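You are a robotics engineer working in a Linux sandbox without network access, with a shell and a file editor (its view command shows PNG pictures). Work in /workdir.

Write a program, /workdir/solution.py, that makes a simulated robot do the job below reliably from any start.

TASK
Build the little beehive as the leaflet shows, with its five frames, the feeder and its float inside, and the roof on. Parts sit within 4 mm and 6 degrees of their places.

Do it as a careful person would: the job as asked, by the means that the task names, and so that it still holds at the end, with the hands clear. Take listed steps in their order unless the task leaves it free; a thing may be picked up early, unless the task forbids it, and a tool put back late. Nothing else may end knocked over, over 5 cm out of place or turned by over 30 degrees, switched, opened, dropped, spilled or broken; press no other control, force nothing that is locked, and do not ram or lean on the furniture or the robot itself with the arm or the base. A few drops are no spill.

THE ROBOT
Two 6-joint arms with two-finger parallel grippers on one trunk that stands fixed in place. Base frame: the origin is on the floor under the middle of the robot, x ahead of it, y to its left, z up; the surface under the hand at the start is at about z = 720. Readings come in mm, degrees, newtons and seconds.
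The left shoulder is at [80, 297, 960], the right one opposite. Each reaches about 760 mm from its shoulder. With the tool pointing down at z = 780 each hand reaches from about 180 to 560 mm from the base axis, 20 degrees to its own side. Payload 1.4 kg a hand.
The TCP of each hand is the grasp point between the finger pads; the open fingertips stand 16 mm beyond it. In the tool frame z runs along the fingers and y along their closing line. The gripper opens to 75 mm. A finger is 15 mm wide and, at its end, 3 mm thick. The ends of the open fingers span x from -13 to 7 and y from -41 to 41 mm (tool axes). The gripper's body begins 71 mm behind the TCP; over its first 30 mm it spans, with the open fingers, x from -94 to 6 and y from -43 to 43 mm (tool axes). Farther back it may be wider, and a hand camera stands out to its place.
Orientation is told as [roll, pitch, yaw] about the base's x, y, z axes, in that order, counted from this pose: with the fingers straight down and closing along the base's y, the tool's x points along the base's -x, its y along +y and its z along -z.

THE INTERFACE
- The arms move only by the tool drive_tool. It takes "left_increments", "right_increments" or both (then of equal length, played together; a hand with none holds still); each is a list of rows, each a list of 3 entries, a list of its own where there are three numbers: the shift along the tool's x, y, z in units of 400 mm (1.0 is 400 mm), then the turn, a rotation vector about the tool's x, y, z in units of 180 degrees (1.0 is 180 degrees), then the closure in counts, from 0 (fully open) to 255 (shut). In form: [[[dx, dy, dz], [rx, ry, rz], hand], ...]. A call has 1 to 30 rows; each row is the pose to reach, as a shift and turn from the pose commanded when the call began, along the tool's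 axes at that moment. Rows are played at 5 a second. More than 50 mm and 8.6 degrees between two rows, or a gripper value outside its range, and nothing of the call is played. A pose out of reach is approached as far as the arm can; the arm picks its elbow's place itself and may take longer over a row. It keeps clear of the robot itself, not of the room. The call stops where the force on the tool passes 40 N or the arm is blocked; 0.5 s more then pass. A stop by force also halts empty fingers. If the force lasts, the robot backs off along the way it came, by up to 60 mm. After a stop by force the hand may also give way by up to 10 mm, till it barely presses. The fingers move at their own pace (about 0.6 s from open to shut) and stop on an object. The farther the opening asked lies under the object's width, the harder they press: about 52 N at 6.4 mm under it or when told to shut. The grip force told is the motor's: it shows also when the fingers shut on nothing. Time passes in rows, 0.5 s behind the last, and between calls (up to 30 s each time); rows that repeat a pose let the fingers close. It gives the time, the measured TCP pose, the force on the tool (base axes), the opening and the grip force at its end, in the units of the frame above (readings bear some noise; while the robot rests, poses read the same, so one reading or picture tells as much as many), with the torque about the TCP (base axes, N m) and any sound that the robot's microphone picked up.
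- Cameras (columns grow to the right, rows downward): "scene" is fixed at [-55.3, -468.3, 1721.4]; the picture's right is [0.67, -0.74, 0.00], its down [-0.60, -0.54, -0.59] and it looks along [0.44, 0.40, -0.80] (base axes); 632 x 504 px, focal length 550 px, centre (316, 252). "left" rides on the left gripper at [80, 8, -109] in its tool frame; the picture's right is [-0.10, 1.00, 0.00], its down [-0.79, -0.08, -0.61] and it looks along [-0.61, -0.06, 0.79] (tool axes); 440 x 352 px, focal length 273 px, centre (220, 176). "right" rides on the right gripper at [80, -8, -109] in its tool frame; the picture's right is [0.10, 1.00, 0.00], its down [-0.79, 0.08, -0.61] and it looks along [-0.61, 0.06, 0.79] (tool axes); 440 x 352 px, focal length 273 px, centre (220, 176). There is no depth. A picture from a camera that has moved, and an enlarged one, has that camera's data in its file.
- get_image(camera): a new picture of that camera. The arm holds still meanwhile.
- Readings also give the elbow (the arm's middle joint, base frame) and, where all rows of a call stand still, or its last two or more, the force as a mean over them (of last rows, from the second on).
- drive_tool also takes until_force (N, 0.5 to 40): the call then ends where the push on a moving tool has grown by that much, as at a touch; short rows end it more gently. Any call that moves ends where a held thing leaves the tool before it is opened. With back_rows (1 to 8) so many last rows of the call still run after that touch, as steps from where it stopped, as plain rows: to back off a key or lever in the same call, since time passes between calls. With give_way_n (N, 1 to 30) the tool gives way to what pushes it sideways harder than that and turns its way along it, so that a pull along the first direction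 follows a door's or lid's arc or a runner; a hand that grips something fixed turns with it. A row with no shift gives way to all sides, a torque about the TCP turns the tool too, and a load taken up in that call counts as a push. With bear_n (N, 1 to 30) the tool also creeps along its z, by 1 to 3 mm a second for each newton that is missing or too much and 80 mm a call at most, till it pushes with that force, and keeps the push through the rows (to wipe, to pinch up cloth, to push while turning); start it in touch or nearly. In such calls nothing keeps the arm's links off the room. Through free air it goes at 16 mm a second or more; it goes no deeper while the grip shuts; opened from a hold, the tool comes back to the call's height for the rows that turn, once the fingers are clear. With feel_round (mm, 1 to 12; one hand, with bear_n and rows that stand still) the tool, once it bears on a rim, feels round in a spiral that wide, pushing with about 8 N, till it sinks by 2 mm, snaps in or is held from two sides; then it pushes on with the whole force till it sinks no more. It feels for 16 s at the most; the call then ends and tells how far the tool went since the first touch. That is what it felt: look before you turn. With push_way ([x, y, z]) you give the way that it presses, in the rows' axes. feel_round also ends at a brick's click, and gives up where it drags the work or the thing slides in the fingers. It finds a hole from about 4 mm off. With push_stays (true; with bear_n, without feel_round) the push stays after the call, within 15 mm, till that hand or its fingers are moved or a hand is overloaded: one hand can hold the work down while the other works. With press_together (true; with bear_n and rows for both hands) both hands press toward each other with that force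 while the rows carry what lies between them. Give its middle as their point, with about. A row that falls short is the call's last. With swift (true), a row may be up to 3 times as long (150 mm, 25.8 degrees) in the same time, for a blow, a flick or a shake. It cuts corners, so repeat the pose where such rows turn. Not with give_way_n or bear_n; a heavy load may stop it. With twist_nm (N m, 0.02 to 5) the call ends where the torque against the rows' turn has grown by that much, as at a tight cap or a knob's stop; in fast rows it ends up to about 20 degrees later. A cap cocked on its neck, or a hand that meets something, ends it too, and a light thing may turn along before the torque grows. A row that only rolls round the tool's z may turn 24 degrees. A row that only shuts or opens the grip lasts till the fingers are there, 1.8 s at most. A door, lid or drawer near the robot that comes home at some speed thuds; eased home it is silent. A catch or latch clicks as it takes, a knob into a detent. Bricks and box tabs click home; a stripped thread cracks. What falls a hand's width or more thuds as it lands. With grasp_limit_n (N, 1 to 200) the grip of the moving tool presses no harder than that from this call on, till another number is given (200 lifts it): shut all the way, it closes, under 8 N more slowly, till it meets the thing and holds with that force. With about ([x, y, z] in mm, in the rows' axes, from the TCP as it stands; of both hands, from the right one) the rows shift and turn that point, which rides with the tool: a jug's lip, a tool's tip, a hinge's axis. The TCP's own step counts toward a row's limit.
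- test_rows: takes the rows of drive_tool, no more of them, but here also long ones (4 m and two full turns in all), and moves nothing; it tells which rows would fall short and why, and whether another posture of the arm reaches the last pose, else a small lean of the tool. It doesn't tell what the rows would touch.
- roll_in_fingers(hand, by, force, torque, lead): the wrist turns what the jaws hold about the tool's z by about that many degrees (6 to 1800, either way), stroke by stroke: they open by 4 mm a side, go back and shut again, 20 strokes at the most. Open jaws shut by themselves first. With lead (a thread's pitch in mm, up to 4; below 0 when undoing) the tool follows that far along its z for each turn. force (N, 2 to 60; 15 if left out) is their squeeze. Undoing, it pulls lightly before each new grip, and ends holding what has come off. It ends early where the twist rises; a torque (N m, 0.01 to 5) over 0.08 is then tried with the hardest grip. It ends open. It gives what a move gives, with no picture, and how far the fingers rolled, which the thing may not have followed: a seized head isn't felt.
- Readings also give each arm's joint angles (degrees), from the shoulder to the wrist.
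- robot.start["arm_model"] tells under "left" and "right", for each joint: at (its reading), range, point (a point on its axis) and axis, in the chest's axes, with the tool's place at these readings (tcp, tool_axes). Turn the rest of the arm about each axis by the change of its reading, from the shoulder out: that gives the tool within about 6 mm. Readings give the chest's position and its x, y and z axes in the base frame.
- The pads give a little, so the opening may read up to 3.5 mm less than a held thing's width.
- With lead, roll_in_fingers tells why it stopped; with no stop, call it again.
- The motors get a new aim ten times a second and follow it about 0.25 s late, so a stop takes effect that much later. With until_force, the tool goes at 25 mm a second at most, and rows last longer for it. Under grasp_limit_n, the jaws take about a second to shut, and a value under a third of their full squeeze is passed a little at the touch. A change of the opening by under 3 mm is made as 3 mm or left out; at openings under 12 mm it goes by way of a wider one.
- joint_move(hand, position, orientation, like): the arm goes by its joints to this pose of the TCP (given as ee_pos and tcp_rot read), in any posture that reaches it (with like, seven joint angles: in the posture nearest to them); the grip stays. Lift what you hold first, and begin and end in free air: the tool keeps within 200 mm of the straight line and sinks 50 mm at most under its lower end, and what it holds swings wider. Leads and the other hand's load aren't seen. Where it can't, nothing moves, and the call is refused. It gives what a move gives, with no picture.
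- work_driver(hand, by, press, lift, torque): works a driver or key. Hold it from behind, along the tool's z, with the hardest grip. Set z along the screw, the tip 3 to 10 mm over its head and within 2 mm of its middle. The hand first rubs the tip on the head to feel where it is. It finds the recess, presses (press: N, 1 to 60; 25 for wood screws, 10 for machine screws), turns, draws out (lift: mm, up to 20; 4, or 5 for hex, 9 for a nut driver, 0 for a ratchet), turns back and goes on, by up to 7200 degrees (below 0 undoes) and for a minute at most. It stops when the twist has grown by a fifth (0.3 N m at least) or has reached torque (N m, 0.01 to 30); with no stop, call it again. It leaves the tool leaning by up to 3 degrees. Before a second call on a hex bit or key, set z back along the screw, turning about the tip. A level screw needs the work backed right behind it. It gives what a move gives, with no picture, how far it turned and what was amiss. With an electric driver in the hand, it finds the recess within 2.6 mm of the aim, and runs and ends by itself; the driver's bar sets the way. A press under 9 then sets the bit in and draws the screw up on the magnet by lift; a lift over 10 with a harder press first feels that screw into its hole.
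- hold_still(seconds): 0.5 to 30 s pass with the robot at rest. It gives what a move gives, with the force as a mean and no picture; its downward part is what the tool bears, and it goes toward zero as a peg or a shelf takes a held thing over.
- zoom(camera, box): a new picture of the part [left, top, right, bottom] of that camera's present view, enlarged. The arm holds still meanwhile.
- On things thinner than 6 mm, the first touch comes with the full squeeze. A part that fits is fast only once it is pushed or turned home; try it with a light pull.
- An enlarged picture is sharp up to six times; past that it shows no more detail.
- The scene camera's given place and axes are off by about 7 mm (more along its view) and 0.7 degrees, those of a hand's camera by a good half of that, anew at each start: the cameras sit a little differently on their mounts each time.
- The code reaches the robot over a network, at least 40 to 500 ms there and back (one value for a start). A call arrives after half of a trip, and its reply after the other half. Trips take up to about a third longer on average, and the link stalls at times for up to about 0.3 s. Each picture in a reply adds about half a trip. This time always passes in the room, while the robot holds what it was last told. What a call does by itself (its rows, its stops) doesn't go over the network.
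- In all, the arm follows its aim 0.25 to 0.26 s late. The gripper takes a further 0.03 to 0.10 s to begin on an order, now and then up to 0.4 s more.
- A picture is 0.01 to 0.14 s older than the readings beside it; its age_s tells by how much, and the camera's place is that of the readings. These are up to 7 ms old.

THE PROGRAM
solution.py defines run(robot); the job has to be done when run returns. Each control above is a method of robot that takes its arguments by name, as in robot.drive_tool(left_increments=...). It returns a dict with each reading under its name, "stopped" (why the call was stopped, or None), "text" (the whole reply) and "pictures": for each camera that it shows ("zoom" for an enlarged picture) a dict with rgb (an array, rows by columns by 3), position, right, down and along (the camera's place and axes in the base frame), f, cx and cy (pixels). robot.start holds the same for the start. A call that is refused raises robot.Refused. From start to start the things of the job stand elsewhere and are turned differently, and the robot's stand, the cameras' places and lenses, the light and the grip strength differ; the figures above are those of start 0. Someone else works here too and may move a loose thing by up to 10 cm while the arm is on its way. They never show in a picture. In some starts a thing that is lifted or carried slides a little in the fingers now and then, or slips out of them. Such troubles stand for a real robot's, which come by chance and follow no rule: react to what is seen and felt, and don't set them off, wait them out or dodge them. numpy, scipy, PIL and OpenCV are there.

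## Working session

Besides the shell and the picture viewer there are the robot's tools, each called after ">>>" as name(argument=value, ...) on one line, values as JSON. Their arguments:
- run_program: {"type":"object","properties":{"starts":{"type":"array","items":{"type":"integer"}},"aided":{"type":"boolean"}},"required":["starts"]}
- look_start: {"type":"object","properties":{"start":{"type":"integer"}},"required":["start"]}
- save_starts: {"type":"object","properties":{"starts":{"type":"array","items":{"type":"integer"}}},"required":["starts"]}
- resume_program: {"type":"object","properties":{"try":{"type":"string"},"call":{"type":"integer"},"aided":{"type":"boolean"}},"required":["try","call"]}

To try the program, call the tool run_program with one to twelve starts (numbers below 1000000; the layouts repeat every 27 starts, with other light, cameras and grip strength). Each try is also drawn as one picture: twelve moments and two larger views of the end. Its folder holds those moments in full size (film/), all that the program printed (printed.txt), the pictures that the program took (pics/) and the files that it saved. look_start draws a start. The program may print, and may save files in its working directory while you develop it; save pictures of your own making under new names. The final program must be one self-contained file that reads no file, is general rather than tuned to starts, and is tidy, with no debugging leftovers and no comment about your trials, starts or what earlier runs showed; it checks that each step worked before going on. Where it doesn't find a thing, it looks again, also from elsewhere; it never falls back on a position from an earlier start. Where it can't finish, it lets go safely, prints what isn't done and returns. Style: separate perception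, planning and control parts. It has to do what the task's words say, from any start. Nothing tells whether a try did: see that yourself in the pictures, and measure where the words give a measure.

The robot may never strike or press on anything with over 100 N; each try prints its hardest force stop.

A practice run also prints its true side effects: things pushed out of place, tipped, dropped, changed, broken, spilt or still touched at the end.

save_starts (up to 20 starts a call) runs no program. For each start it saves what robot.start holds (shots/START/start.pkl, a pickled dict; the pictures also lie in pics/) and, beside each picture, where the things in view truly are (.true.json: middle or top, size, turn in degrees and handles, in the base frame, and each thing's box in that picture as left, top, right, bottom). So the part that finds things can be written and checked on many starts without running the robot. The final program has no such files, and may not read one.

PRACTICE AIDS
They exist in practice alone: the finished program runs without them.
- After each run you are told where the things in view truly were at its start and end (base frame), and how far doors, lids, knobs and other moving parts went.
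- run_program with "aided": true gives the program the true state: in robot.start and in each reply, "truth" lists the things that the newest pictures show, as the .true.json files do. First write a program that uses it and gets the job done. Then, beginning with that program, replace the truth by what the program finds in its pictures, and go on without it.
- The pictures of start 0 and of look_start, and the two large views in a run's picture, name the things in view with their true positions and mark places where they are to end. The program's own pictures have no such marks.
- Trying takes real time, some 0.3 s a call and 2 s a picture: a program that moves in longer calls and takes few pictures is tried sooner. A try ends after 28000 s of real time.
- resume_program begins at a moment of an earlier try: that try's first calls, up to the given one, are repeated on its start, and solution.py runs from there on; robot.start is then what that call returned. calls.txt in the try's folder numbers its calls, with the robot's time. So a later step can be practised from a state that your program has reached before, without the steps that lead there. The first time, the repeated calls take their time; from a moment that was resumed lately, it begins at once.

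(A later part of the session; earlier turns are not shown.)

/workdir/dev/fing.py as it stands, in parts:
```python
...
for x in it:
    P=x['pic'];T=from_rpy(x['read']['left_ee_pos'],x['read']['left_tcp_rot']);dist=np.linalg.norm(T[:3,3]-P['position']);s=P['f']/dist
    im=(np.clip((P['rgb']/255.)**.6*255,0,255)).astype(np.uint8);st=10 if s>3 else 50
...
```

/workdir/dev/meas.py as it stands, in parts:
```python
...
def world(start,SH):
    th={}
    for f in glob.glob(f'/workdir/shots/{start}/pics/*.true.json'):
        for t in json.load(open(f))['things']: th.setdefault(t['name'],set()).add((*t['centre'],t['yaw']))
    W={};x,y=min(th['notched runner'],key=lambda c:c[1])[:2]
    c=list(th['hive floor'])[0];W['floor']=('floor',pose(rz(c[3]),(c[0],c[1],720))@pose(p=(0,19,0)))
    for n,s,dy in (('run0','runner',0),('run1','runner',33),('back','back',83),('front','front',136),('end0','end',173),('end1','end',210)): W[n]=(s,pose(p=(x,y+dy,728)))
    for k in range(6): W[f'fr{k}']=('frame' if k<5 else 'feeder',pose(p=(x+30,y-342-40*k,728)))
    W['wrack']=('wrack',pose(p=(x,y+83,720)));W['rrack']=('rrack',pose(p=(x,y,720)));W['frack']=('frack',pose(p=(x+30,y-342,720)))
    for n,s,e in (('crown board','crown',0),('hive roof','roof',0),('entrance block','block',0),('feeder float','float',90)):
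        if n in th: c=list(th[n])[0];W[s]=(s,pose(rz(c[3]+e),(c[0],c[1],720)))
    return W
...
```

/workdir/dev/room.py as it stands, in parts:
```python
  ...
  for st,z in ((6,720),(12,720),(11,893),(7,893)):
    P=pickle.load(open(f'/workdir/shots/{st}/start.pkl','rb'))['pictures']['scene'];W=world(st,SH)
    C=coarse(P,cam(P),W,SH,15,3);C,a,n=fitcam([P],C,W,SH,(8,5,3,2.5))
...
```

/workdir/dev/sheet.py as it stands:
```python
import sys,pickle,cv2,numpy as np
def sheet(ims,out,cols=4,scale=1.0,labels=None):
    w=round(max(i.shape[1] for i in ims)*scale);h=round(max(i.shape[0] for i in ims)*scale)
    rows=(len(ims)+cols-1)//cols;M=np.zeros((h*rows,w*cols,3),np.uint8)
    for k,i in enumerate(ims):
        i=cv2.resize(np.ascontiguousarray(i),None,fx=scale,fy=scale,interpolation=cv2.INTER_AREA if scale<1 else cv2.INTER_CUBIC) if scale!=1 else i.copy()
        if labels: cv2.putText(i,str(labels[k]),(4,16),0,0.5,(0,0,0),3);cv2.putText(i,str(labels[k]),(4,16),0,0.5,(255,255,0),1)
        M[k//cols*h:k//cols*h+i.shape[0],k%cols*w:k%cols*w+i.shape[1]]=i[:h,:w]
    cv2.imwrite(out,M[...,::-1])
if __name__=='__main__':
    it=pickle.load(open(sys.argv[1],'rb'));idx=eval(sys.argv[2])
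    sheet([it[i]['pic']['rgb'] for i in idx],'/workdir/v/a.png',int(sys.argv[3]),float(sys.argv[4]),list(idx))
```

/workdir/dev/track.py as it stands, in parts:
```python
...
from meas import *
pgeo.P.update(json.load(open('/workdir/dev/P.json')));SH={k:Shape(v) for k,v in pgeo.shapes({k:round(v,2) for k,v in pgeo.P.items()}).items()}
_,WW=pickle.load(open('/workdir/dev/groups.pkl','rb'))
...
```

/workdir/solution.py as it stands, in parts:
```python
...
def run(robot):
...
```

```bash
mkdir -p /workdir/src && cd /workdir/src && cat > m1_base.py <<'E'
"""Builds the little beehive with two arms.

Parts of this file, in order: geometry, the kit's shapes, perception (belief, tracking, search),
planning, control, and the job itself. Units are mm, degrees (radians in twists) and seconds.
"""
import itertools

import cv2
import numpy as np

# ======================================================================================
# Geometry: poses are 4x4 matrices, twists are (shift, rotation vector)
# ======================================================================================

TABLE = 720.0
SIDES = ("left", "right")
DEG = np.pi / 180


def step(twist):
    T = np.eye(4)
    T[:3, :3] = cv2.Rodrigues(np.array(twist[3:], float))[0]
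    T[:3, 3] = twist[:3]
    return T


def twist_of(T):
    R = T[:3, :3]
    axis = np.array([R[2, 1] - R[1, 2], R[0, 2] - R[2, 0], R[1, 0] - R[0, 1]]) / 2
    if np.trace(R) < 2.999:
        axis = cv2.Rodrigues(np.ascontiguousarray(R))[0].ravel()
    return np.r_[T[:3, 3], axis]


def shift(x=0.0, y=0.0, z=0.0):
    T = np.eye(4)
    T[:3, 3] = x, y, z
    return T


def turn(axis, degrees):
    """Turn about the axis 'x', 'y' or 'z'; an array of angles gives an array of poses."""
    i, j = {"x": (1, 2), "y": (2, 0), "z": (0, 1)}[axis]
    angle = np.asarray(degrees, float) * DEG
    T = np.tile(np.eye(4), angle.shape + (1, 1))
    T[..., i, i] = T[..., j, j] = np.cos(angle)
    T[..., j, i] = np.sin(angle)
    T[..., i, j] = -np.sin(angle)
    return T


def inv(T):
    out = np.eye(4)
    out[:3, :3] = T[:3, :3].T
    out[:3, 3] = -T[:3, 3] @ T[:3, :3]
    return out


def moved(T, points):
    return np.asarray(points, float) @ T[:3, :3].T + T[:3, 3]


def adjoint(T):
    """Takes a twist in the axes of T to one in the base frame."""
    R, (x, y, z) = T[:3, :3], T[:3, 3]
    A = np.zeros((6, 6))
    A[:3, :3] = A[3:, 3:] = R
    A[:3, 3:] = np.array([[0, -z, y], [z, 0, -x], [-y, x, 0]]) @ R
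    return A


def gap(A, B):
    """Distance (mm) and angle (degrees) between two poses."""
    twist = twist_of(inv(A) @ B)
    return np.linalg.norm(twist[:3]), np.linalg.norm(twist[3:]) / DEG


def between(A, B, mm, degrees):
    """Poses on the straight way from A (left out) to B, in steps of at most this size."""
    distance, angle = gap(A, B)
    count = max(1, int(np.ceil(max(distance / mm, angle / degrees))))
    twist = twist_of(inv(A) @ B)
    return [A @ step(twist * k / count) for k in range(1, count + 1)]


def yaw_of(T):
    return np.arctan2(T[1, 0], T[0, 0]) / DEG


def on_table(x, y, yaw=0.0):
    return shift(x, y, TABLE) @ turn("z", yaw)


DOWN = turn("y", 180)


def pose_from_reading(position, rpy):
    return shift(*position) @ turn("z", rpy[2]) @ turn("y", rpy[1]) @ turn("x", rpy[0]) @ DOWN


# The arm: each joint as (offset from the one before, axis); the fingers lie beside the roll axis.
UPPER_ARM, FOREARM, ELBOW_OFFSET, WRIST, HAND, HAND_OFFSET = 264.0, 245.0, 60.0, 73.9, 166.5, 44.0
JOINTS = (((0, 0, 0), "z"), ((20, 0, 0), "y"), ((0, 0, UPPER_ARM), "y"),
          ((-ELBOW_OFFSET, 0, FOREARM), "y"), ((0, 0, WRIST), "x"), ((0, 0, 0), "z"))
SHOULDER = {"left": np.array([60.0, 300.0, 960.0]), "right": np.array([60.0, -300.0, 960.0])}
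JOINT_LOW = np.array([-110.0, -88.0, 26.0, -88.0, -88.0, -118.0])
JOINT_HIGH = np.array([110.0, 118.0, 175.0, 88.0, 88.0, 118.0])


def link_poses(base, angles):
    """The poses of the six links and, last, of the tool."""
    poses = [base]
    for (offset, axis), angle in zip(JOINTS, angles):
        poses.append(poses[-1] @ shift(*offset) @ turn(axis, angle))
    return poses[1:] + [poses[-1] @ shift(HAND_OFFSET, 0, HAND)]


def joint_angles(side, tool):
    """Joint angles for one tool pose or many; the arm is stretched toward what is out of reach."""
    R = tool[..., :3, :3]
    wrist = tool[..., :3, 3] - HAND * R[..., 2] - HAND_OFFSET * R[..., 0] - SHOULDER[side]
    pan = np.arctan2(wrist[..., 1], wrist[..., 0]) / DEG
    local = turn("z", -pan)[..., :3, :3] @ R
    swing = np.arcsin(np.clip(-local[..., 1, 2], -1, 1)) / DEG
    pitch = np.arctan2(local[..., 0, 2], local[..., 2, 2]) % (2 * np.pi)
    out = np.hypot(wrist[..., 0], wrist[..., 1]) - JOINTS[1][0][0] - WRIST * np.sin(pitch)
    up = wrist[..., 2] - WRIST * np.cos(pitch)
    lower = np.hypot(FOREARM, ELBOW_OFFSET)
    bend = np.arccos(np.clip((out ** 2 + up ** 2 - UPPER_ARM ** 2 - lower ** 2) / (2 * UPPER_ARM * lower), -1, 1))
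    lift = np.arctan2(out, up) - np.arctan2(lower * np.sin(bend), UPPER_ARM + lower * np.cos(bend))
    elbow = bend + np.arctan2(ELBOW_OFFSET, FOREARM)
    rest = (turn("x", -swing) @ turn("y", -pitch / DEG))[..., :3, :3] @ local
    roll = np.arctan2(rest[..., 1, 0], rest[..., 0, 0]) / DEG
    return np.stack([pan, lift / DEG, elbow / DEG, (pitch - lift - elbow) / DEG, swing, roll], -1)


def slack(side, tool):
    """How many degrees the tightest joint has left at one tool pose or many."""
    angles = joint_angles(side, np.asarray(tool))
    return np.minimum(angles - JOINT_LOW, JOINT_HIGH - angles).min(-1)
E
cat > m2_shapes.py <<'E'
from m1_base import *

# ======================================================================================
# Shapes of the kit and of the robot: unions of boxes. A part's origin is the middle of its
# foot, x runs along it, z is up. The hive's front is its -y side.
# ======================================================================================

# Colour of a top and of a side face as (red - green, blue - green, brightness), all logarithmic
# and counted from the table's colour, and the spread of the first two.
MATERIALS = {
    "table": ((0, 0, 0), (0, 0, -0.5), 0.045),
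    "white": ((-0.04, 0.03, 0.33), (0, -0.02, -0.22), 0.05),
    "blue": ((-0.35, 0.34, -0.19), (-0.28, 0.30, -0.67), 0.08),
    "wood": ((0.31, -0.23, -0.35), (0.34, -0.28, -0.72), 0.06),
    "pine": ((0.15, -0.35, 0.07), (0.19, -0.39, -0.54), 0.065),
    "cork": ((0.21, -0.31, 0.0), (0.24, -0.35, -0.55), 0.065),
    "comb": ((0.33, -0.84, -1.0), (0.33, -0.84, -1.3), 0.16),
    "green": ((-0.63, -0.36, -0.26), (-0.49, -0.38, -1.04), 0.11),
    "felt": ((-0.26, -0.11, -0.41), (-0.25, -0.11, -0.56), 0.055),
    "red": ((0.74, -0.05, -0.25), (0.75, -0.09, -0.65), 0.11),
    "steel": ((0.0, 0.03, 0.1), (0.12, -0.07, -0.8), 0.13),
    "robot": ((-0.05, 0.09, -0.8), (-0.05, 0.09, -1.1), 0.07),
}
MATERIAL = {name: k for k, name in enumerate(MATERIALS)}
COLOUR = np.array([m[:2] for m in MATERIALS.values()], np.float32)
COLOUR_SPREAD = np.array([m[2] for m in MATERIALS.values()], np.float32)
SAMPLE_STEP = 1.5


class Shape:
    """Boxes, and samples of the edges that a camera can see on them."""

    def __init__(self, boxes, lines=None):
        corners = np.array([b[:3] for b in boxes], float)
        self.low, self.high = corners.min(2), corners.max(2)
        self.material = np.array([MATERIAL[b[3]] for b in boxes])
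        self.bounds = np.array([self.low.min(0), self.high.max(0)])
        self.middle = self.bounds.mean(0)
        self.corners = np.array(list(itertools.product(*self.bounds.T)))
        runs = list(self._box_edges()) if lines is None else [self._line(*line) for line in lines]
        runs = [run for run in runs if len(run[0])]
        self.points = np.concatenate([run[0] for run in runs] + [np.zeros((0, 3))])
        self.along = np.concatenate([np.tile(run[1], (len(run[0]), 1)) for run in runs] + [np.zeros((0, 3))])
        self.edge = np.repeat(np.arange(len(runs)), [len(run[0]) for run in runs]).astype(int)

    @staticmethod
    def _line(a, b):
        a, b = np.array(a, float), np.array(b, float)
        length = np.linalg.norm(b - a)
        count = max(1, round(length / SAMPLE_STEP))
        return a + np.outer((np.arange(count) + 0.5) / count, b - a), (b - a) / length

    def _box_edges(self):
        """The stretches of the boxes' edges where the surface of the union bends."""
        for low, high in zip(self.low, self.high):
            for axis, su, sv in itertools.product(range(3), (-1, 1), (-1, 1)):
                u, v = np.eye(3)[(axis + 1) % 3] * su, np.eye(3)[(axis + 2) % 3] * sv
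                start = np.where(u + v > 0, high, low)
                points, along = self._line(start, np.where(np.arange(3) == axis, high, start))
                beside, other, across = (self.distance(points + 0.05 * d) <= 0 for d in (u - v, v - u, u + v))
                convex, concave = ~(beside | other | across), across & (beside != other)
                rounding = 0.15 * (u + v) * convex[:, None]
                yield (points - rounding)[convex | concave], along

    def distance(self, points):
        """Distance of points from the shape, below zero inside."""
        out = np.maximum(self.low - points[:, None], points[:, None] - self.high)
        return (np.linalg.norm(np.maximum(out, 0), axis=2) + np.minimum(out.max(2), 0)).min(1)


def block(half_x, half_y, z, material):
    return [((-half_x, half_x), (-half_y, half_y), z, material)]


def mirrored(boxes, axes):
    for axis in axes:
        k = "xy".index(axis)
        boxes = boxes + [b[:k] + ((-b[k][0], -b[k][1]),) + b[k + 1:] for b in boxes]
    return boxes


def ring(radius, z, sides=24):
    rim = moved_ring(radius, z, sides)
    return list(zip(rim, np.roll(rim, 1, axis=0)))


def moved_ring(radius, z, sides):
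    return turn("z", np.arange(sides) * 360 / sides)[:, :3] @ [radius, 0, z, 1]


def disc(radius, z, material):
    return [b for a in np.arange(9, 90, 12) * DEG for b in block(radius * np.cos(a), radius * np.sin(a), z, material)]


FLOOR_TOP, POST_TOP, WALL_HEIGHT = 14.7, 129.7, 115.0
END_WALL_X, LONG_WALL_Y, SLOT_Y = 106.3, 76.3, 12.05
LEDGE_TOP, SLOT_BOTTOM, NOTCH_BOTTOM, LUG_BOTTOM = 87.9, 76.0, 20.0, 85.5


def floor_boxes():
    z = (FLOOR_TOP, POST_TOP)
    post = [((101.3, 117), (71.3, 87), z, "wood"), ((95.4, 101.3), (81.7, 87), z, "wood"),
            ((111.7, 117), (65.4, 71.3), z, "wood"), ((95.4, 100.7), (65.4, 70.7), z, "wood")]
    holder = [((40.6, 47.9), (-101, -83.5), (FLOOR_TOP, 30.3), "wood"),
              ((34.3, 40.6), (-101, -95.9), (FLOOR_TOP, 30.3), "wood")]
    landing = [((-70, 70), (-125.2, -87), (0, FLOOR_TOP), "wood")]
    return block(117, 87, (0, FLOOR_TOP), "wood") + landing + mirrored(post, "xy") + mirrored(holder, "x")


def long_wall_boxes(material):
    z = (68.5, LEDGE_TOP)
    ledge = [((-92.5, 92.5), (-9.9, -5), z, "pine"), ((-92.5, 92.5), (-18, -14.2), z, "pine"),
             ((-90.7, 90.7), (-14.2, -9.9), (z[0], SLOT_BOTTOM), "pine")]
    return block(99, 5, (0, WALL_HEIGHT), material) + ledge + mirrored([((90.7, 92.5), (-14.2, -9.9), z, "pine")], "x")


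def runner_boxes():
    teeth = [((max(-90, x - 7.2), min(90, x + 7.2)), (-1.9, 1.9), (NOTCH_BOTTOM, 30), "steel") for x in range(-90, 91, 30)]
    return block(90, 1.9, (0, NOTCH_BOTTOM), "steel") + teeth


SHAPES = {
    "floor": Shape(floor_boxes()),
    "end wall": Shape(block(69, 5, (0, WALL_HEIGHT), "white")),
    "back wall": Shape(long_wall_boxes("white")),
    "front wall": Shape(long_wall_boxes("blue")),
    "entrance block": Shape(block(40, 6, (8.6, 30), "red") + mirrored([((10.2, 40), (-6, 6), (0, 8.6), "red")], "x")),
    "runner": Shape(runner_boxes()),
    "frame": Shape(block(69, 7, (LUG_BOTTOM, 93), "pine") + block(48, 1.5, (0, LUG_BOTTOM), "comb")
                   + mirrored([((48, 55), (-10, 10), (0, 84.6), "pine")], "x")),
    "feeder": Shape(block(52, 8, (0, 3), "green") + mirrored([((-55, 55), (8, 11), (0, 93), "green")], "y")
                    + mirrored([((52, 55), (-8, 8), (0, 93), "green"), ((55, 69), (-7, 7), (LUG_BOTTOM, 93), "green")], "x")),
    "float": Shape(block(48, 6, (0, 12), "pine")),
    "crown board": Shape(block(116, 86, (6, 11.3), "pine") + mirrored([((43.2, 56.8), (-60, 60), (11.3, 28), "wood")], "x")),
    "cork": Shape(disc(17, (12, 24), "cork") + disc(12, (0, 12), "cork"), ring(17, 24) + ring(17, 12)),
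    "roof": Shape(block(127, 97, (0, 50), "felt") + block(83.5, 8.6, (50, 68), "wood")),
    "wall rack": Shape([((-113, 113), (-13.7, 141.3), (0, 35.5), "wood")]),
    "runner rack": Shape([((-104, 104), (-10.5, 44), (0, 17.5), "wood")]),
    "frame rack": Shape([((-69, 69), (-220.4, 18.7), (0, 17.3), "wood")]),
}

# What stands in each rack: name, kind and the place of its slot.
RACKS = {
    "wall rack": [("back wall", "back wall", 0), ("front wall", "front wall", 53.1),
                  ("end wall 1", "end wall", 90.3), ("end wall 2", "end wall", 127.4)],
    "runner rack": [("runner 1", "runner", 0), ("runner 2", "runner", 33)],
    "frame rack": [(f"frame {k + 1}", "frame", -40.05 * k) for k in range(5)] + [("feeder", "feeder", -200.25)],
}
RACK_SEAT = 8.0


def finger_thickness(height):
    return 3.2 + 0.21 * height if height < 28 else min(30.0, 9.1 + 0.5 * (height - 28))


def finger_shape(sign):
    """A finger in tool axes, counted from its pad: a stack of boxes, with its straight edges as lines."""
    heights = (0, 2, 4, 7, 10, 14, 18, 23, 28, 35, 43, 52, 61, 75, 87)
    boxes = [((-6.5 - 0.95 * (a + b) / 2 if b <= 61 else -94, 6.5), (0, sign * finger_thickness((a + b) / 2)),
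              (16 - b, 16 - a), "robot") for a, b in zip(heights, heights[1:])]
    return Shape(boxes, [])


FINGERS = {sign: finger_shape(sign) for sign in (-1, 1)}
PALM = Shape([((-94, 7), (-44, 44), (-105, -71), "robot"), ((-80, -8), (-36, 36), (-200, -105), "robot"),
              ((-150, -80), (-36, 36), (-200, -130), "robot"), ((-14, 72), (-10, 10), (-136, -116), "robot"),
              ((68, 102), (-24, 24), (-138, -103), "robot")], [])
LINKS = {1: Shape([((-40, 40), (-45, 45), (-45, UPPER_ARM + 40), "robot")], []),
         2: Shape([((-100, 35), (-45, 45), (-40, 60), "robot"), ((-92, -28), (-36, 36), (60, FOREARM + 35), "robot")], []),
         3: Shape([((-45, 45), (-45, 45), (-35, WRIST + 35), "robot")], [])}
TRUNK = Shape([((-80, 160), (-420, 420), (812, 893), "robot"), ((-72, -18), (-27, 27), (893, 1500), "robot")]
              + mirrored([((10, 110), (250, 350), (893, 1000), "robot")], "y"), [])


def hand_shapes(tool, opening):
    return [(PALM, tool)] + [(FINGERS[sign], tool @ shift(0, sign * opening / 2, 0)) for sign in (-1, 1)]
E
cat > m3_belief.py <<'E'
from m2_shapes import *

# ======================================================================================
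# Perception 1: the belief. One Kalman filter holds the poses of all things and cameras and
# the errors of both arms, so that every picture improves all of them.
# ======================================================================================


def spread(mm, degrees):
    """Standard deviations of a twist; each argument is one number or three."""
    return np.r_[np.broadcast_to(mm, 3), np.broadcast_to(degrees, 3) * DEG]


class Node:
    """A pose that is counted from a parent: another node, an arm's tool, or the base frame (None)."""

    def __init__(self, name, shape, parent, local, index):
        self.name, self.shape, self.parent, self.local, self.index = name, shape, parent, local, index

    @property
    def pose(self):
        return self.local if self.parent is None else self.parent.pose @ self.local

    def jacobian(self, size):
        J = np.zeros((6, size)) if self.parent is None else self.parent.jacobian(size)
        J[:, self.index] += adjoint(self.pose)
        return J


class ArmModel:
    """Where an arm truly is, given its reading: offsets, sag and backlash of its joints."""

    # Rows: fixed offset, sag under the hand's weight, backlash, and a rest that changes as the arm moves.
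    EXPECTED = np.array([[0] * 6, [0, 0.4, 0, 1.5, 2.0, 1.0], [0.16, 0, 0, 0.1, 0.1, 0.1], [0] * 6])
    SPREAD = np.array([[2.0] * 6, [0, 0.8, 0.8, 1.2, 1.5, 1.5], [0.06, 0.05, 0.05, 0.08, 0.08, 0.08], [0.08] * 6])
    PAN_PLAY = 0.16
    HAND_MASS_AT = (-40, 0, -110)

    def __init__(self, belief, side, reading, mount):
        self.side, self.name = side, side
        self.base = belief.add_node(side + " base", None, None, shift(*SHOULDER[side]), spread(3, 0.8))
        self.errors, self.index = self.EXPECTED.copy(), belief.add_states(self.SPREAD.ravel())
        self.mount = mount
        self.camera = belief.add_node(side + " camera", None, self, mount, spread(3, 0.4))
        self.reading, self.play, self.opening = reading, 0.0, 75.0
        self.refresh()

    def refresh(self):
        self.links, self.levers = self.predict(self.reading, self.play)
        self.pose = self.links[-1]

    def predict(self, reading, play=0.0):
        angles = joint_angles(self.side, reading)
        links = link_poses(shift(*SHOULDER[self.side]), angles)
        mass = moved(links[-1], self.HAND_MASS_AT)
        torque = np.array([np.cross(mass - T[:3, 3], [0, 0, -1]) @ T[:3, "xyz".index(axis)]
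                           for T, (_, axis) in zip(links, JOINTS)])
        levers = np.array([np.ones(6), torque / 300, np.r_[play, np.tanh(torque[1:] / 3)], np.ones(6)])
        return link_poses(self.base.pose, angles + (levers * self.errors).sum(0)), levers

    def command_for(self, tool, play=0.0):
        """The reading at which the tool truly stands at this pose."""
        reading = tool
        for _ in range(3):
            reading = reading @ inv(self.predict(reading, play)[0][-1]) @ tool
        return reading

    def jacobian(self, size):
        J = self.base.jacobian(size)
        axes = np.array([adjoint(T)[:, 3 + "xyz".index(axis)] for T, (_, axis) in zip(self.links, JOINTS)]).T
        J[:, self.index] += np.tile(axes, 4) * self.levers.ravel() * DEG
        return J

    def shapes(self):
        return hand_shapes(self.pose, self.opening) + [(shape, self.links[k]) for k, shape in LINKS.items()]


def camera_pose(picture):
    T = shift(*picture["position"])
    u, _, v = np.linalg.svd(np.array([picture["right"], picture["down"], picture["along"]]).T)
    T[:3, :3] = u @ v
    return T


def tool_reading(reply, side):
    return pose_from_reading(reply[side + "_ee_pos"], reply[side + "_tcp_rot"])


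class Belief:
    def __init__(self, start):
        self.cov = np.zeros((0, 0))
        self.nodes, self.things, self.arms = [], {}, {}
        pictures = start["pictures"]
        self.cameras = {"scene": self.add_node("scene camera", None, None, camera_pose(pictures["scene"]), spread(6, 0.6))}
        for side in SIDES:
            reading = tool_reading(start, side)
            self.arms[side] = ArmModel(self, side, reading, inv(reading) @ camera_pose(pictures[side]))
            self.cameras[side] = self.arms[side].camera

    def add_states(self, deviations):
        old = len(self.cov)
        self.cov = np.pad(self.cov, (0, len(deviations)))
        self.cov[old:, old:] = np.diag(np.square(deviations))
        return slice(old, len(self.cov))

    def add_node(self, name, shape, parent, local, deviations):
        self.nodes.append(Node(name, shape, parent, local, self.add_states(deviations)))
        return self.nodes[-1]

    def put(self, name, shape, parent, local, deviations):
        """Sets a thing at a new pose, forgetting what was known of it."""
        known = [node for node in self.nodes if node.name == name]
        thing = known[0] if known else self.add_node(name, shape, parent, local, deviations)
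        thing.parent, thing.local = parent, local
        self.cov[thing.index] = self.cov[:, thing.index] = 0
        self.loosen(thing, deviations)
        self.things[name] = thing
        return thing

    def loosen(self, node, deviations, about=(0, 0, 0)):
        """The node may have moved by this much, turning about a point of its own."""
        A = adjoint(shift(*about))
        self.cov[node.index, node.index] += A @ np.diag(np.square(deviations)) @ A.T

    def attach(self, thing, parent):
        """From now on the thing moves with this parent."""
        size, pose = len(self.cov), thing.pose
        F = np.eye(size)
        F[thing.index] = adjoint(inv(pose)) @ (thing.jacobian(size) - (0 if parent is None else parent.jacobian(size)))
        self.cov = F @ self.cov @ F.T
        thing.parent, thing.local = parent, pose if parent is None else inv(parent.pose) @ pose

    def correct(self, change):
        for node in self.nodes:
            node.local = node.local @ step(change[node.index])
        for arm in self.arms.values():
            arm.errors = arm.errors + change[arm.index].reshape(4, 6)
            arm.refresh()

    def arm_moved(self, side, readings, jolt=0.0):
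        """Follows an arm through these readings; jolt (degrees) is what a contact or a load may add."""
        arm = self.arms[side]
        travel = np.diff(joint_angles(side, np.array([arm.reading, *readings])), axis=0)
        for pan in travel[:, 0]:
            arm.play = float(np.clip(arm.play - pan / arm.PAN_PLAY, -1, 1))
        keep = np.exp(-np.abs(travel).sum(0) / 15 - np.abs(travel).sum() * [2, 0.03, 0.03, 0.03, 0.03, 0.03])
        rest = slice(arm.index.stop - 6, arm.index.stop)
        arm.errors[3] *= keep
        self.cov[rest] *= keep[:, None]
        self.cov[:, rest] *= keep
        self.cov[rest, rest] += np.diag(arm.SPREAD[3] ** 2 * (1 - keep ** 2) + jolt ** 2)
        arm.reading = readings[-1]
        arm.refresh()

    def doubt(self, thing, other):
        """Largest standard deviation (mm) of the thing's corners as seen from the other node."""
        size = len(self.cov)
        D = adjoint(inv(thing.pose)) @ (thing.jacobian(size) - other.jacobian(size))
        A = np.array([adjoint(shift(*-corner))[:3] for corner in thing.shape.corners]) @ D
        return float(np.sqrt(np.einsum("cin,nm,cim->ci", A, self.cov, A, optimize=True).max()))

    def robot_shapes(self):
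        return [(TRUNK, np.eye(4))] + [part for arm in self.arms.values() for part in arm.shapes()]
E
python3 - <<'E'
import sys,time; sys.path.insert(0,'/workdir/src')
t=time.time()
from m3_belief import *
print(time.time()-t,{k:len(s.points) for k,s in SHAPES.items()})
import pickle
np.set_printoptions(precision=3,suppress=True)
for st in (0,3,9,12):
    d=pickle.load(open(f'/workdir/shots/{st}/start.pkl','rb'));b=Belief(d)
    for s in SIDES:
        a=b.arms[s];q=joint_angles(s,a.reading);print(q,d[s+'_joint angles'],gap(link_poses(shift(*SHOULDER[s]),q)[-1],a.reading),twist_of(a.mount),d['pictures'][s]['f'])
print(d['arm_model']['left'])
E
```

```text
0.21201562881469727 {'floor': 5618, 'end wall': 704, 'back wall': 1972, 'front wall': 1972, 'entrance block': 380, 'runner': 812, 'frame': 1502, 'feeder': 1308, 'float': 320, 'crown board': 1896, 'cork': 144, 'roof': 1860, 'wall rack': 1112, 'runner rack': 748, 'frame rack': 1052}
[-7.602  1.98  99.621 78.24  -0.323 -7.402] [7.6, 2.0, 0.0, 99.6, 78.3, 90.3, 7.4] (np.float64(5.684341886080802e-14), np.float64(1.8541517069799773e-14)) [  79.645    7.692 -109.04    -0.495   -0.547    1.602] 273.4
[-20.416   5.659  99.686  74.705   0.444 -20.217] [-20.4, 5.7, 0.0, 99.7, 74.7, 90.4, -20.2] (np.float64(2.1268859807002749e-13), np.float64(3.901964784277259e-14)) [  79.858   -7.74  -109.171   -0.533   -0.483    1.415] 273.4
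[43.421 24.111 81.558 73.847 -0.37  43.122] [-43.4, 24.1, 0.0, 81.6, 73.8, 90.4, -43.1] (np.float64(1.2710574864626038e-13), np.float64(1.249520529836674e-14)) [  80.073    8.263 -109.059   -0.496   -0.547    1.603] 273.4
[-25.854   5.033 101.891  73.173   0.49  -25.654] [-25.9, 5.0, 0.0, 101.9, 73.1, 90.5, -25.7] (np.float64(1.6077746776921858e-13), np.float64(1.2797456307547304e-14)) [  79.544   -8.033 -108.432   -0.534   -0.483    1.416] 273.4
[44.102 23.742 81.943 73.899 -0.432 43.904] [-44.1, 23.8, 0.0, 81.9, 73.9, 90.4, -43.9] (np.float64(2.3437142008433856e-13), np.float64(2.103339882368047e-14)) [  79.977    7.922 -109.123   -0.496   -0.548    1.601] 273.4
[-25.543   6.288 104.745  69.159   0.532 -25.244] [-25.5, 6.3, 0.0, 104.8, 69.1, 90.5, -25.2] (np.float64(1.3923737144427707e-13), np.float64(2.013715037859151e-15)) [  80.127   -7.877 -108.991   -0.534   -0.484    1.416] 273.4
[42.091  3.282 97.286 79.173 -0.439 41.793] [-42.1, 3.2, 0.0, 97.3, 79.1, 90.4, -41.8] (np.float64(1.2710574864626038e-13), np.float64(1.2647998055453653e-14)) [  79.856    7.665 -108.598   -0.497   -0.549    1.601] 273.4
[-24.452   5.694  91.192  82.867   0.547 -24.253] [-24.5, 5.8, 0.0, 91.2, 82.9, 90.5, -24.2] (np.float64(5.684341886080802e-14), np.float64(1.7353151460773965e-14)) [  79.977   -7.926 -109.423   -0.534   -0.485    1.416] 273.4
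{'at': [-42.08, 3.25, 0.0, 97.34, 79.14, 90.45, -41.82], 'range': [[-148.0, 173.0], [-88.0, 118.0], [0.0, 0.0], [2.0, 175.0], [-88.0, 88.0], [2.0, 178.0], [-118.0, 118.0]], 'point': [[60.0, 300.0, -40.9], [74.9, 313.4, 0.0], [74.9, 313.4, 0.0], [86.0, 323.4, 263.6], [272.9, 492.2, 277.5], [302.5, 518.9, 203.7], [273.1, 492.8, 168.2]], 'axis': [[0.0, 0.0, -1.0], [-0.6702, 0.7422, 0.0], [0.0, 0.0, 0.0], [-0.6702, 0.7422, 0.0], [-0.6702, 0.7422, 0.0], [0.7422, 0.6702, 0.0048], [0.0017, -0.009, 1.0]], 'slides': [False, False, False, False, False, False, False], 'tcp': [228.9, 493.8, 37.3], 'tool_axes': [[-1.0, -0.0046, 0.0016], [-0.0046, 1.0, 0.009], [-0.0017, 0.009, -1.0]]}
```

```bash
cd /workdir/src && python3 - <<'E'
from m3_belief import *
import pickle
np.set_printoptions(precision=3,suppress=True,linewidth=160)
for st in (0,3,9,12):
    d=pickle.load(open(f'/workdir/shots/{st}/start.pkl','rb'))
    for s,sg in zip(SIDES,(1,-1)):
        m=d['arm_model'][s];q=np.delete(m['at'],2);q=np.array([-sg*q[0],q[1],q[2],q[3],-sg*(q[4]-90),-sg*q[5]]);T=link_poses(shift(*SHOULDER[s]),q)[-1]
        print(T[:3,3]-m['tcp']-[0,0,960],T[:3,3]-d[s+'_ee_pos'],twist_of(inv(T)@camera_pose(d['pictures'][s])),d['chest position'])
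it=pickle.load(open('/workdir/runs/008_start6/rec.pkl','rb'))
E=[];F=[]
for x in it:
    if x['side']=='left' and x['box'] is None:
        E.append(twist_of(inv(tool_reading(x['read'],'left'))@camera_pose(x['pic'])))
        q=np.delete(x['read']['left_joint angles'],2);sg=1;q=np.array([-sg*q[0],q[1],q[2],q[3],-sg*(q[4]-90),-sg*q[5]]);T=link_poses(shift(*SHOULDER['left']),q)[-1]
        F.append(twist_of(inv(T)@camera_pose(x['pic'])))
for A in (E,F): print(np.mean(A,0),np.std(A,0)*[1,1,1,57,57,57])
print(np.array(E)[60:85,:3].T)
E
```

```text
[-0.003  0.01  -0.042] [-0.003 -0.09   0.158] [  79.721    7.747 -108.827   -0.496   -0.547    1.601] [0.0, 0.1, 960.0]
[ 0.008  0.051 -0.132] [ 0.108  0.151 -0.032] [  79.957   -7.866 -109.21    -0.533   -0.484    1.415] [0.0, 0.1, 960.0]
[-0.037  0.007 -0.078] [ 0.163 -0.093  0.022] [  80.247    8.324 -109.031   -0.496   -0.547    1.602] [-0.1, 0.1, 960.0]
[-0.019  0.028 -0.135] [-0.019 -0.172 -0.135] [  79.475   -7.797 -108.611   -0.533   -0.483    1.416] [-0.1, 0.1, 960.0]
[ 0.04  -0.009 -0.125] [-0.06  -0.009 -0.025] [  79.933    7.897 -109.139   -0.497   -0.548    1.602] [0.1, 0.1, 960.1]
[ 0.013  0.033 -0.154] [ 0.013  0.233 -0.154] [  80.178   -8.081 -109.118   -0.534   -0.485    1.415] [0.1, 0.1, 960.1]
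[-0.054 -0.053 -0.089] [-0.054 -0.053 -0.089] [  79.804    7.695 -108.687   -0.497   -0.549    1.601] [-0.0, 0.1, 960.0]
[ 0.007 -0.007 -0.071] [ 0.107 -0.107 -0.071] [  80.121   -7.83  -109.468   -0.534   -0.485    1.415] [-0.0, 0.1, 960.0]
[  80.174    8.056 -108.722   -0.496   -0.548    1.601] [0.272 0.234 0.189 0.051 0.051 0.031]
[  80.152    8.03  -108.833   -0.496   -0.547    1.601] [0.288 0.256 0.201 0.052 0.062 0.045]
[[  80.387   80.329   80.289   80.233   80.308   80.499   80.14    80.102   80.119   80.338   80.018   80.498   80.401   80.146   80.146   79.894   80.499
    80.115   80.115   80.192   80.272   80.072   80.246   80.214   80.246]
 [   8.183    8.286    8.38     8.055    8.073    8.427    7.881    8.182    8.465    8.098    8.145    8.338    8.321    8.146    8.146    7.843    8.191
     8.094    8.094    8.199    8.315    8.037    7.999    8.17     7.999]
 [-108.845 -108.817 -108.595 -108.744 -108.817 -108.442 -108.493 -108.457 -108.162 -108.353 -108.821 -108.571 -108.554 -108.509 -108.509 -108.668 -108.571
  -108.605 -108.605 -108.691 -108.705 -108.771 -108.903 -108.999 -108.903]]
```

```bash
cd /workdir/src && cat > m4_track.py <<'E'
from m3_belief import *

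# ======================================================================================
# Perception 2: tracking. The shapes' edges are laid over a picture, matched to edges of the
# right colours, and the belief is corrected by what is left between them.
# ======================================================================================


def colour_features(rgb):
    r, g, b = np.moveaxis(np.log(rgb.astype(np.float32) + 12), -1, 0)
    return np.stack([r - g, b - g, (r + g + b) / 3], -1)


def sample(image, uv):
    flat = (uv.reshape(len(uv), -1, 2) - 0.5).astype(np.float32)
    values = cv2.remap(image, flat[..., 0], flat[..., 1], cv2.INTER_LINEAR, borderMode=cv2.BORDER_REPLICATE)
    return values.reshape(uv.shape[:-1] + image.shape[2:])


def cast(shapes, origin, rays):
    """For each ray: how far it gets, which shape it hits (-1: none), the material, and 1 if a side face."""
    depth = np.where(rays[:, 2] < -1e-3, (TABLE - 2 - origin[2]) / np.minimum(rays[:, 2], -1e-3), 1e5)
    owner, material, side = np.full(len(rays), -1), np.zeros(len(rays), int), np.zeros(len(rays), int)
    for k, (shape, T) in enumerate(shapes):
        start, inverse = (origin - T[:3, 3]) @ T[:3, :3], 1 / (T[:3, :3].T @ rays.T + 1e-12)
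        a, b = (shape.bounds - start)[..., None] * inverse
        leave = np.maximum(a, b).min(0)
        near = np.nonzero((np.minimum(a, b).max(0) < np.minimum(leave, depth)) & (leave > 0))[0]
        if not len(near):
            continue
        a, b = ((corner - start).T[..., None] * inverse[:, None, near] for corner in (shape.low, shape.high))
        enter = np.minimum(a, b)
        reach = enter.max(0)
        reach[(reach > np.maximum(a, b).min(0)) | (reach < 0)] = 1e9
        box, column = reach.argmin(0), np.arange(len(near))
        closer = reach[box, column] < depth[near]
        hit, box, column = near[closer], box[closer], column[closer]
        depth[hit], owner[hit], material[hit] = reach[box, column], k, shape.material[box]
        side[hit] = np.abs(T[2, enter[:, box, column].argmax(0)]) < 0.6
    return depth, owner, material, side


class Picture:
    """A picture with its camera, which may be shrunk for coarse work."""

    def __init__(self, camera, rgb, focal, centre, table_colour):
        self.camera, self.rgb, self.focal, self.centre = camera, rgb, focal, np.array(centre, float)
        self.size = np.array(rgb.shape[1::-1])
        self.table_colour = table_colour
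        self.smooth = cv2.GaussianBlur(rgb.astype(np.float32), (0, 0), 0.7)

    def shrunk(self, factor):
        width, height = self.size // factor
        small = cv2.resize(self.rgb[:height * factor, :width * factor], (width, height), interpolation=cv2.INTER_AREA)
        return self if factor == 1 else Picture(self.camera, small, self.focal / factor, self.centre / factor, self.table_colour)

    def colours(self, uv):
        return colour_features(sample(self.smooth, uv)) - self.table_colour

    def project(self, points):
        local = moved(inv(self.camera.pose), points)
        depth = np.maximum(local[..., 2], 1e-3)
        return self.centre + self.focal * local[..., :2] / depth[..., None], depth

    def inside(self, uv, margin=0):
        return ((uv > margin) & (uv < self.size - margin)).all(-1)

    def rays(self, uv):
        """Rays through pixels, scaled so that the way along them is the depth."""
        return np.c_[(uv - self.centre) / self.focal, np.ones(len(uv))] @ self.camera.pose[:3, :3].T

    def cast(self, shapes, uv):
        return cast(shapes, self.camera.pose[:3, 3], self.rays(uv))

    def pixels(self, spacing, low=(0, 0), high=None):
        high = self.size if high is None else high
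        return np.stack(np.meshgrid(*(np.arange(a + spacing / 2, b, spacing) for a, b in zip(low, high))), -1)


def colour_misfit(colours, material, side):
    """Squared distance in hue from a material, in units of its spread."""
    return (((colours[..., :2] - COLOUR[material, side][..., :2]) / COLOUR_SPREAD[material][..., None]) ** 2).sum(-1)


class Edges:
    """The edge samples that should show in a picture, and the edges found across each of them."""

    SPACING, ASIDE, REACH = 5.0, 1.8, 13

    def __init__(self, picture, things, shapes):
        self.picture = picture
        columns = [self._samples(k, thing) for k, thing in enumerate(things)]
        self.thing, self.edge, self.points, self.uv, self.depth, self.normal = (np.concatenate(c) for c in zip(*columns))
        self.keep(picture.cast(shapes, self.uv)[0] > self.depth - 1.2)
        sides = [picture.cast(shapes, self.uv + sign * self.ASIDE * self.normal) for sign in (-1, 1)]
        owner, self.material, self.side = (np.stack([s[k] for s in sides], 1) for k in (1, 2, 3))
        contrast = np.diff(COLOUR[self.material, self.side], axis=1)[:, 0]
        self.keep((owner == self.thing[:, None]).any(1) & (self.material != MATERIAL["robot"]).all(1)
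                  & ((np.abs(contrast).max(1) > 0.12) | (owner < 0).any(1)))
        if len(self.uv):
            self._find_candidates()

    def keep(self, mask):
        for name, value in vars(self).items():
            if isinstance(value, np.ndarray):
                setattr(self, name, value[mask])

    def _samples(self, k, thing):
        shape, T = thing.shape, thing.pose
        points = moved(T, shape.points)
        uv, depth = self.picture.project(points)
        along = self.picture.project(points + SAMPLE_STEP * shape.along @ T[:3, :3].T)[0] - uv
        length = np.linalg.norm(along, axis=1) + 1e-9
        shown = (depth > 30) & self.picture.inside(uv, 5) & (points[:, 2] > TABLE + 2)
        chosen = shown & (np.diff(np.cumsum(np.minimum(length, self.SPACING) * shown) // self.SPACING, prepend=0) > 0)
        normal = (along / length[:, None])[:, ::-1] * [1, -1]
        return np.full(chosen.sum(), k), (shape.edge + 1000 * k)[chosen], points[chosen], uv[chosen], depth[chosen], normal[chosen]

    def _find_candidates(self):
        """Across each sample: where the picture has edges, and how well the colours on both sides fit."""
        across = np.arange(-self.REACH - 2, self.REACH + 2.1, 0.5)
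        along = self.normal[:, ::-1] * [-1, 1]
        uv = self.uv[:, None] + across[:, None] * self.normal[:, None]
        profile = sum(sample(self.picture.smooth, uv + d * along[:, None]) for d in (-1.5, 0, 1.5)) / 3
        slope = np.linalg.norm(profile[:, 2:] - profile[:, :-2], axis=2)
        before, middle, after = slope[:, 2:-4], slope[:, 3:-3], slope[:, 4:-2]
        strength = middle / (profile[:, 4:-4].mean(2) + 25)
        peak = (middle > before) & (middle >= after) & (strength > 0.025)
        self.offsets = across[4:-4] + 0.25 * (before - after) / np.minimum(before - 2 * middle + after, -1e-6) * peak
        colours = colour_features(profile) - self.picture.table_colour
        both = colours[:, :-8], colours[:, 8:]
        fit = peak * np.minimum(strength / 0.07, 1)
        for k, colour in enumerate(both):
            material, side = self.material[:, k, None], self.side[:, k, None]
            fit = fit * np.maximum(np.exp(-colour_misfit(colour, material, side) / 5), np.where(material == 0, 0.3, 0.01))
        expected = np.diff(COLOUR[self.material, self.side][..., 2], axis=1)
        self.fit = fit * np.maximum(np.exp(-((both[1] - both[0])[..., 2] - expected) ** 2 / 0.5), 0.15)

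    def gradient(self):
        """How each sample moves across its edge (pixels) with a twist of its thing in the base frame."""
        C, picture = self.picture.camera.pose, self.picture
        local = np.c_[self.normal * picture.focal, -((self.uv - picture.centre) * self.normal).sum(1)]
        way = local / self.depth[:, None] @ C[:3, :3].T
        return np.c_[way, np.cross(self.points, way)]

    def match(self, expected, window):
        """The likeliest offset of each sample's edge near the expected one, and the trust in it."""
        weights = self.fit * np.exp(-0.5 * ((self.offsets - expected[:, None]) / window[:, None]) ** 2)
        total = weights.sum(1)
        return (weights * self.offsets).sum(1) / (total + 1e-9), total / (total + 0.06)


class Fit:
    """One picture fitted to the belief. The belief is changed at once; settle or undo ends the matter."""

    def __init__(self, belief, picture, things, others=()):
        self.belief, self.picture, self.things = belief, picture, things
        self.others = [(thing.shape, thing.pose) for thing in others] + belief.robot_shapes()
        self.change = np.zeros(len(belief.cov))
        self.support, self.count, self.gain = np.zeros(len(things)), np.zeros(len(things), int), None

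    def run(self, trust=None):
        """Works from a shrunk picture and wide windows, where the belief is vague, down to the full one."""
        widest = np.inf
        for _ in range(6):
            reach = min(widest, self._vagueness())
            factor = int(np.clip(np.ceil(reach / 6), 1, 4))
            last = reach < 1.6 and self.gain is not None
            self._round(self.picture.shrunk(factor), reach / factor, trust)
            widest = min(reach / 2.2, 1.5 if factor == 1 else 6.0 * (factor - 1))
            if last or self.gain is None:
                break
        return self

    def _linearise(self):
        size = len(self.change)
        camera = self.picture.camera.jacobian(size)
        D = np.concatenate([thing.jacobian(size) - camera for thing in self.things])
        return D, D @ self.belief.cov @ D.T

    def _vagueness(self):
        """Standard deviation (pixels) of where the vaguest thing in view shows."""
        D, S = self._linearise()
        worst = 0.0
        for k, thing in enumerate(self.things):
            middle = moved(thing.pose, thing.shape.middle)
            uv, depth = self.picture.project(middle)
            if self.picture.inside(uv, -60) and depth > 30:
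                A = self.picture.camera.pose[:3, :2].T @ adjoint(shift(*-middle))[:3] * self.picture.focal / depth
                worst = max(worst, np.sqrt(np.diag(A @ S[6 * k:6 * k + 6, 6 * k:6 * k + 6] @ A.T).max()))
        return 1.5 * worst + 1

    def _round(self, picture, widest, trust):
        edges = Edges(picture, self.things, [(thing.shape, thing.pose) for thing in self.things] + self.others)
        self.edges, self.count = edges, np.bincount(edges.thing, minlength=len(self.things))
        if len(edges.uv) < 6:
            return
        D, S = self._linearise()
        A = np.zeros((len(edges.uv), len(D)))
        np.put_along_axis(A, 6 * edges.thing[:, None] + np.arange(6), edges.gradient(), 1)
        window = np.clip(1.5 * np.sqrt(np.maximum(((A @ S) * A).sum(1), 0)) + 1, 1, min(widest, 7))
        shared = (0.25 ** 2 + (0.12 * picture.focal / edges.depth) ** 2) / 2
        used = 1 if trust is None else trust[edges.thing]
        done, twists = D @ self.change, np.zeros(len(D))
        for _ in range(9):
            offsets, matched = edges.match(A @ twists, window)
            weights = used * matched / (np.maximum(window, 0.7) ** 2 / 2 + np.bincount(edges.edge, matched)[edges.edge] * shared)
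            H = A.T @ (A * weights[:, None])
            inverse = np.linalg.inv(np.eye(len(D)) + H @ S)
            pull = inverse @ (A.T @ (weights * offsets) + H @ done)
            twists = S @ pull - done
            window = np.maximum(window * 0.76, 0.75)
        self.matched = edges.match(A @ twists, np.maximum(window, 0.9))[1]
        self.support = np.bincount(edges.thing, self.matched, len(self.things)) / np.maximum(self.count, 1)
        change = self.belief.cov @ (D.T @ pull)
        self.belief.correct(change - self.change)
        self.change, self.gain = change, (D, inverse @ H)

    def undo(self):
        self.belief.correct(-self.change)
        self.change, self.gain = np.zeros_like(self.change), None

    def settle(self):
        if self.gain is not None:
            D, K = self.gain
            B = self.belief.cov @ D.T
            self.belief.cov -= B @ ((K + K.T) / 2) @ B.T
E
cat > /workdir/dev/dbg.py <<'E'
"development helpers: overlays, truth"
import sys,pickle,glob,json
sys.path.insert(0,'/workdir/src');sys.path.insert(0,'/workdir/dev')
from m4_track import *
from sheet import sheet
np.set_printoptions(precision=2,suppress=True,linewidth=170)
def overlay(fit,sc=2):
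    P=fit.picture;im=cv2.resize(np.ascontiguousarray(P.rgb),None,fx=sc,fy=sc,interpolation=cv2.INTER_CUBIC)
    e=Edges(P,fit.things,[(t.shape,t.pose) for t in fit.things]+fit.others)
    if len(e.uv):
        _,m=e.match(np.zeros(len(e.uv)),np.full(len(e.uv),.9))
        for (u,v),g in zip(e.uv*sc-.5,m): cv2.circle(im,(int(u*16),int(v*16)),14,(0,255,255) if g>.5 else (255,0,255),-1,cv2.LINE_AA,4)
    return im
def truth_of(start,extra=()):
    th={}
    for t in [t for f in glob.glob(f'/workdir/shots/{start%27}/pics/*.true.json') for t in json.load(open(f))['things']]+list(extra): th.setdefault(t['name'],set()).add((*t['centre'],t['yaw']))
    return th
def true_layout(start,extra=()):
    th=truth_of(start,extra);x,y=min(th['notched runner'],key=lambda c:c[1])[:2];c=list(th['hive floor'])[0]
    L={'floor':on_table(c[0],c[1],c[3])@shift(0,19,0),'wall rack':on_table(x,y+83.1),'runner rack':on_table(x,y),'frame rack':on_table(x+30,y-342.3)}
    for n,s,e in (('crown board','crown board',0),('hive roof','roof',0),('entrance block','entrance block',0),('feeder float','float',90),('feed hole cork','cork',0)):
        if n in th: c=list(th[n])[0];L[s]=on_table(c[0],c[1],c[3]+e)
    return L
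def init_truth(b,start,extra=(),mm=1.,deg=1.):
    for n,T in true_layout(start,extra).items():
        r=b.put(n,SHAPES[n],None,T,spread((mm,mm,.1),(.03,.03,deg)))
        for name,kind,y in RACKS.get(n,()): b.put(name,SHAPES[kind],r,shift(0,y,RACK_SEAT),spread((.7,.3,.2),(.3,.05,.1)))
def table_colour(rgb):
    F=colour_features(cv2.GaussianBlur(rgb,(0,0),1.5)).reshape(-1,3);c=np.array([.07,-.12]);F=F[F[:,2]>4.6]
    for r in (.1,.06,.04): k=np.linalg.norm(F[:,:2]-c,axis=1)<r;c=np.median(F[k,:2],axis=0)
    return np.median(F[k],axis=0)
E
cat > /workdir/dev/t1.py <<'E'
from dbg import *
import time,meas
run=sys.argv[1];start=int(run.split('start')[1]);it=pickle.load(open(f'/workdir/runs/{run}/rec.pkl','rb'));d=pickle.load(open(f'/workdir/shots/{start}/start.pkl','rb'))
b=Belief(d);init_truth(b,start,[t for x in it for t in x['truth'] or []]);tc={k:table_colour(p['rgb']) for k,p in d['pictures'].items()};ims={}
for i,x in enumerate(it[:int(sys.argv[2])]):
    s=x['side'];P=x['pic']
    for sd in SIDES:
        R=tool_reading(x['read'],sd)
        if gap(R,b.arms[sd].reading)[0]>.01: b.arms[sd].opening=x['read'][sd+'_grip_width'];b.arm_moved(sd,[R])
    pic=Picture(b.cameras[s],P['rgb'],P['f'],(P['cx'],P['cy']),tc[s]);C0=pic.camera.pose;t=time.time()
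    f=Fit(b,pic,list(b.things.values()));v=f._vagueness();f.run();f.settle();e=twist_of(inv(C0)@pic.camera.pose)
    print(i,s,round(P['f']),'vag %.1f'%v,e[:3],e[3:]/DEG,'n',f.count.sum(),'sup %.2f'%((f.support*f.count).sum()/max(1,f.count.sum())),'%.2fs'%(time.time()-t),{t.name:round(float(q),2) for t,q,n in zip(f.things,f.support,f.count) if n>25 and q<.55})
    if i in eval(sys.argv[3]): ims[i]=overlay(f)
for s in SIDES: print(b.arms[s].errors,twist_of(inv(b.arms[s].mount)@b.arms[s].camera.local)*[1,1,1,57,57,57],twist_of(b.arms[s].base.local)*[1,1,1,57,57,57])
sheet(list(ims.values()),'/workdir/v/a.png',2,1,list(ims))
E
cd /workdir/dev; python3 t1.py 008_start6 24 "[0,1,10,20]"
```

```text
Traceback (most recent call last):
  File "/workdir/dev/t1.py", line 9, in <module>
    if gap(R,b.arms[sd].reading)[0]>.01: b.arms[sd].opening=x['read'][sd+'_grip_width'];b.arm_moved(sd,[R])
                                                                                        ~~~~~~~~~~~^^^^^^^^
  File "/workdir/src/m3_belief.py", line 146, in arm_moved
    keep = np.exp(-np.abs(travel).sum(0) / 15 - np.abs(travel).sum() * [2, 0.03, 0.03, 0.03, 0.03, 0.03])
                                                ~~~~~~~~~~~~~~~~~~~~~^~~~~~~~~~~~~~~~~~~~~~~~~~~~~~~~~~~
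TypeError: can't multiply sequence by non-int of type 'numpy.float64'
```

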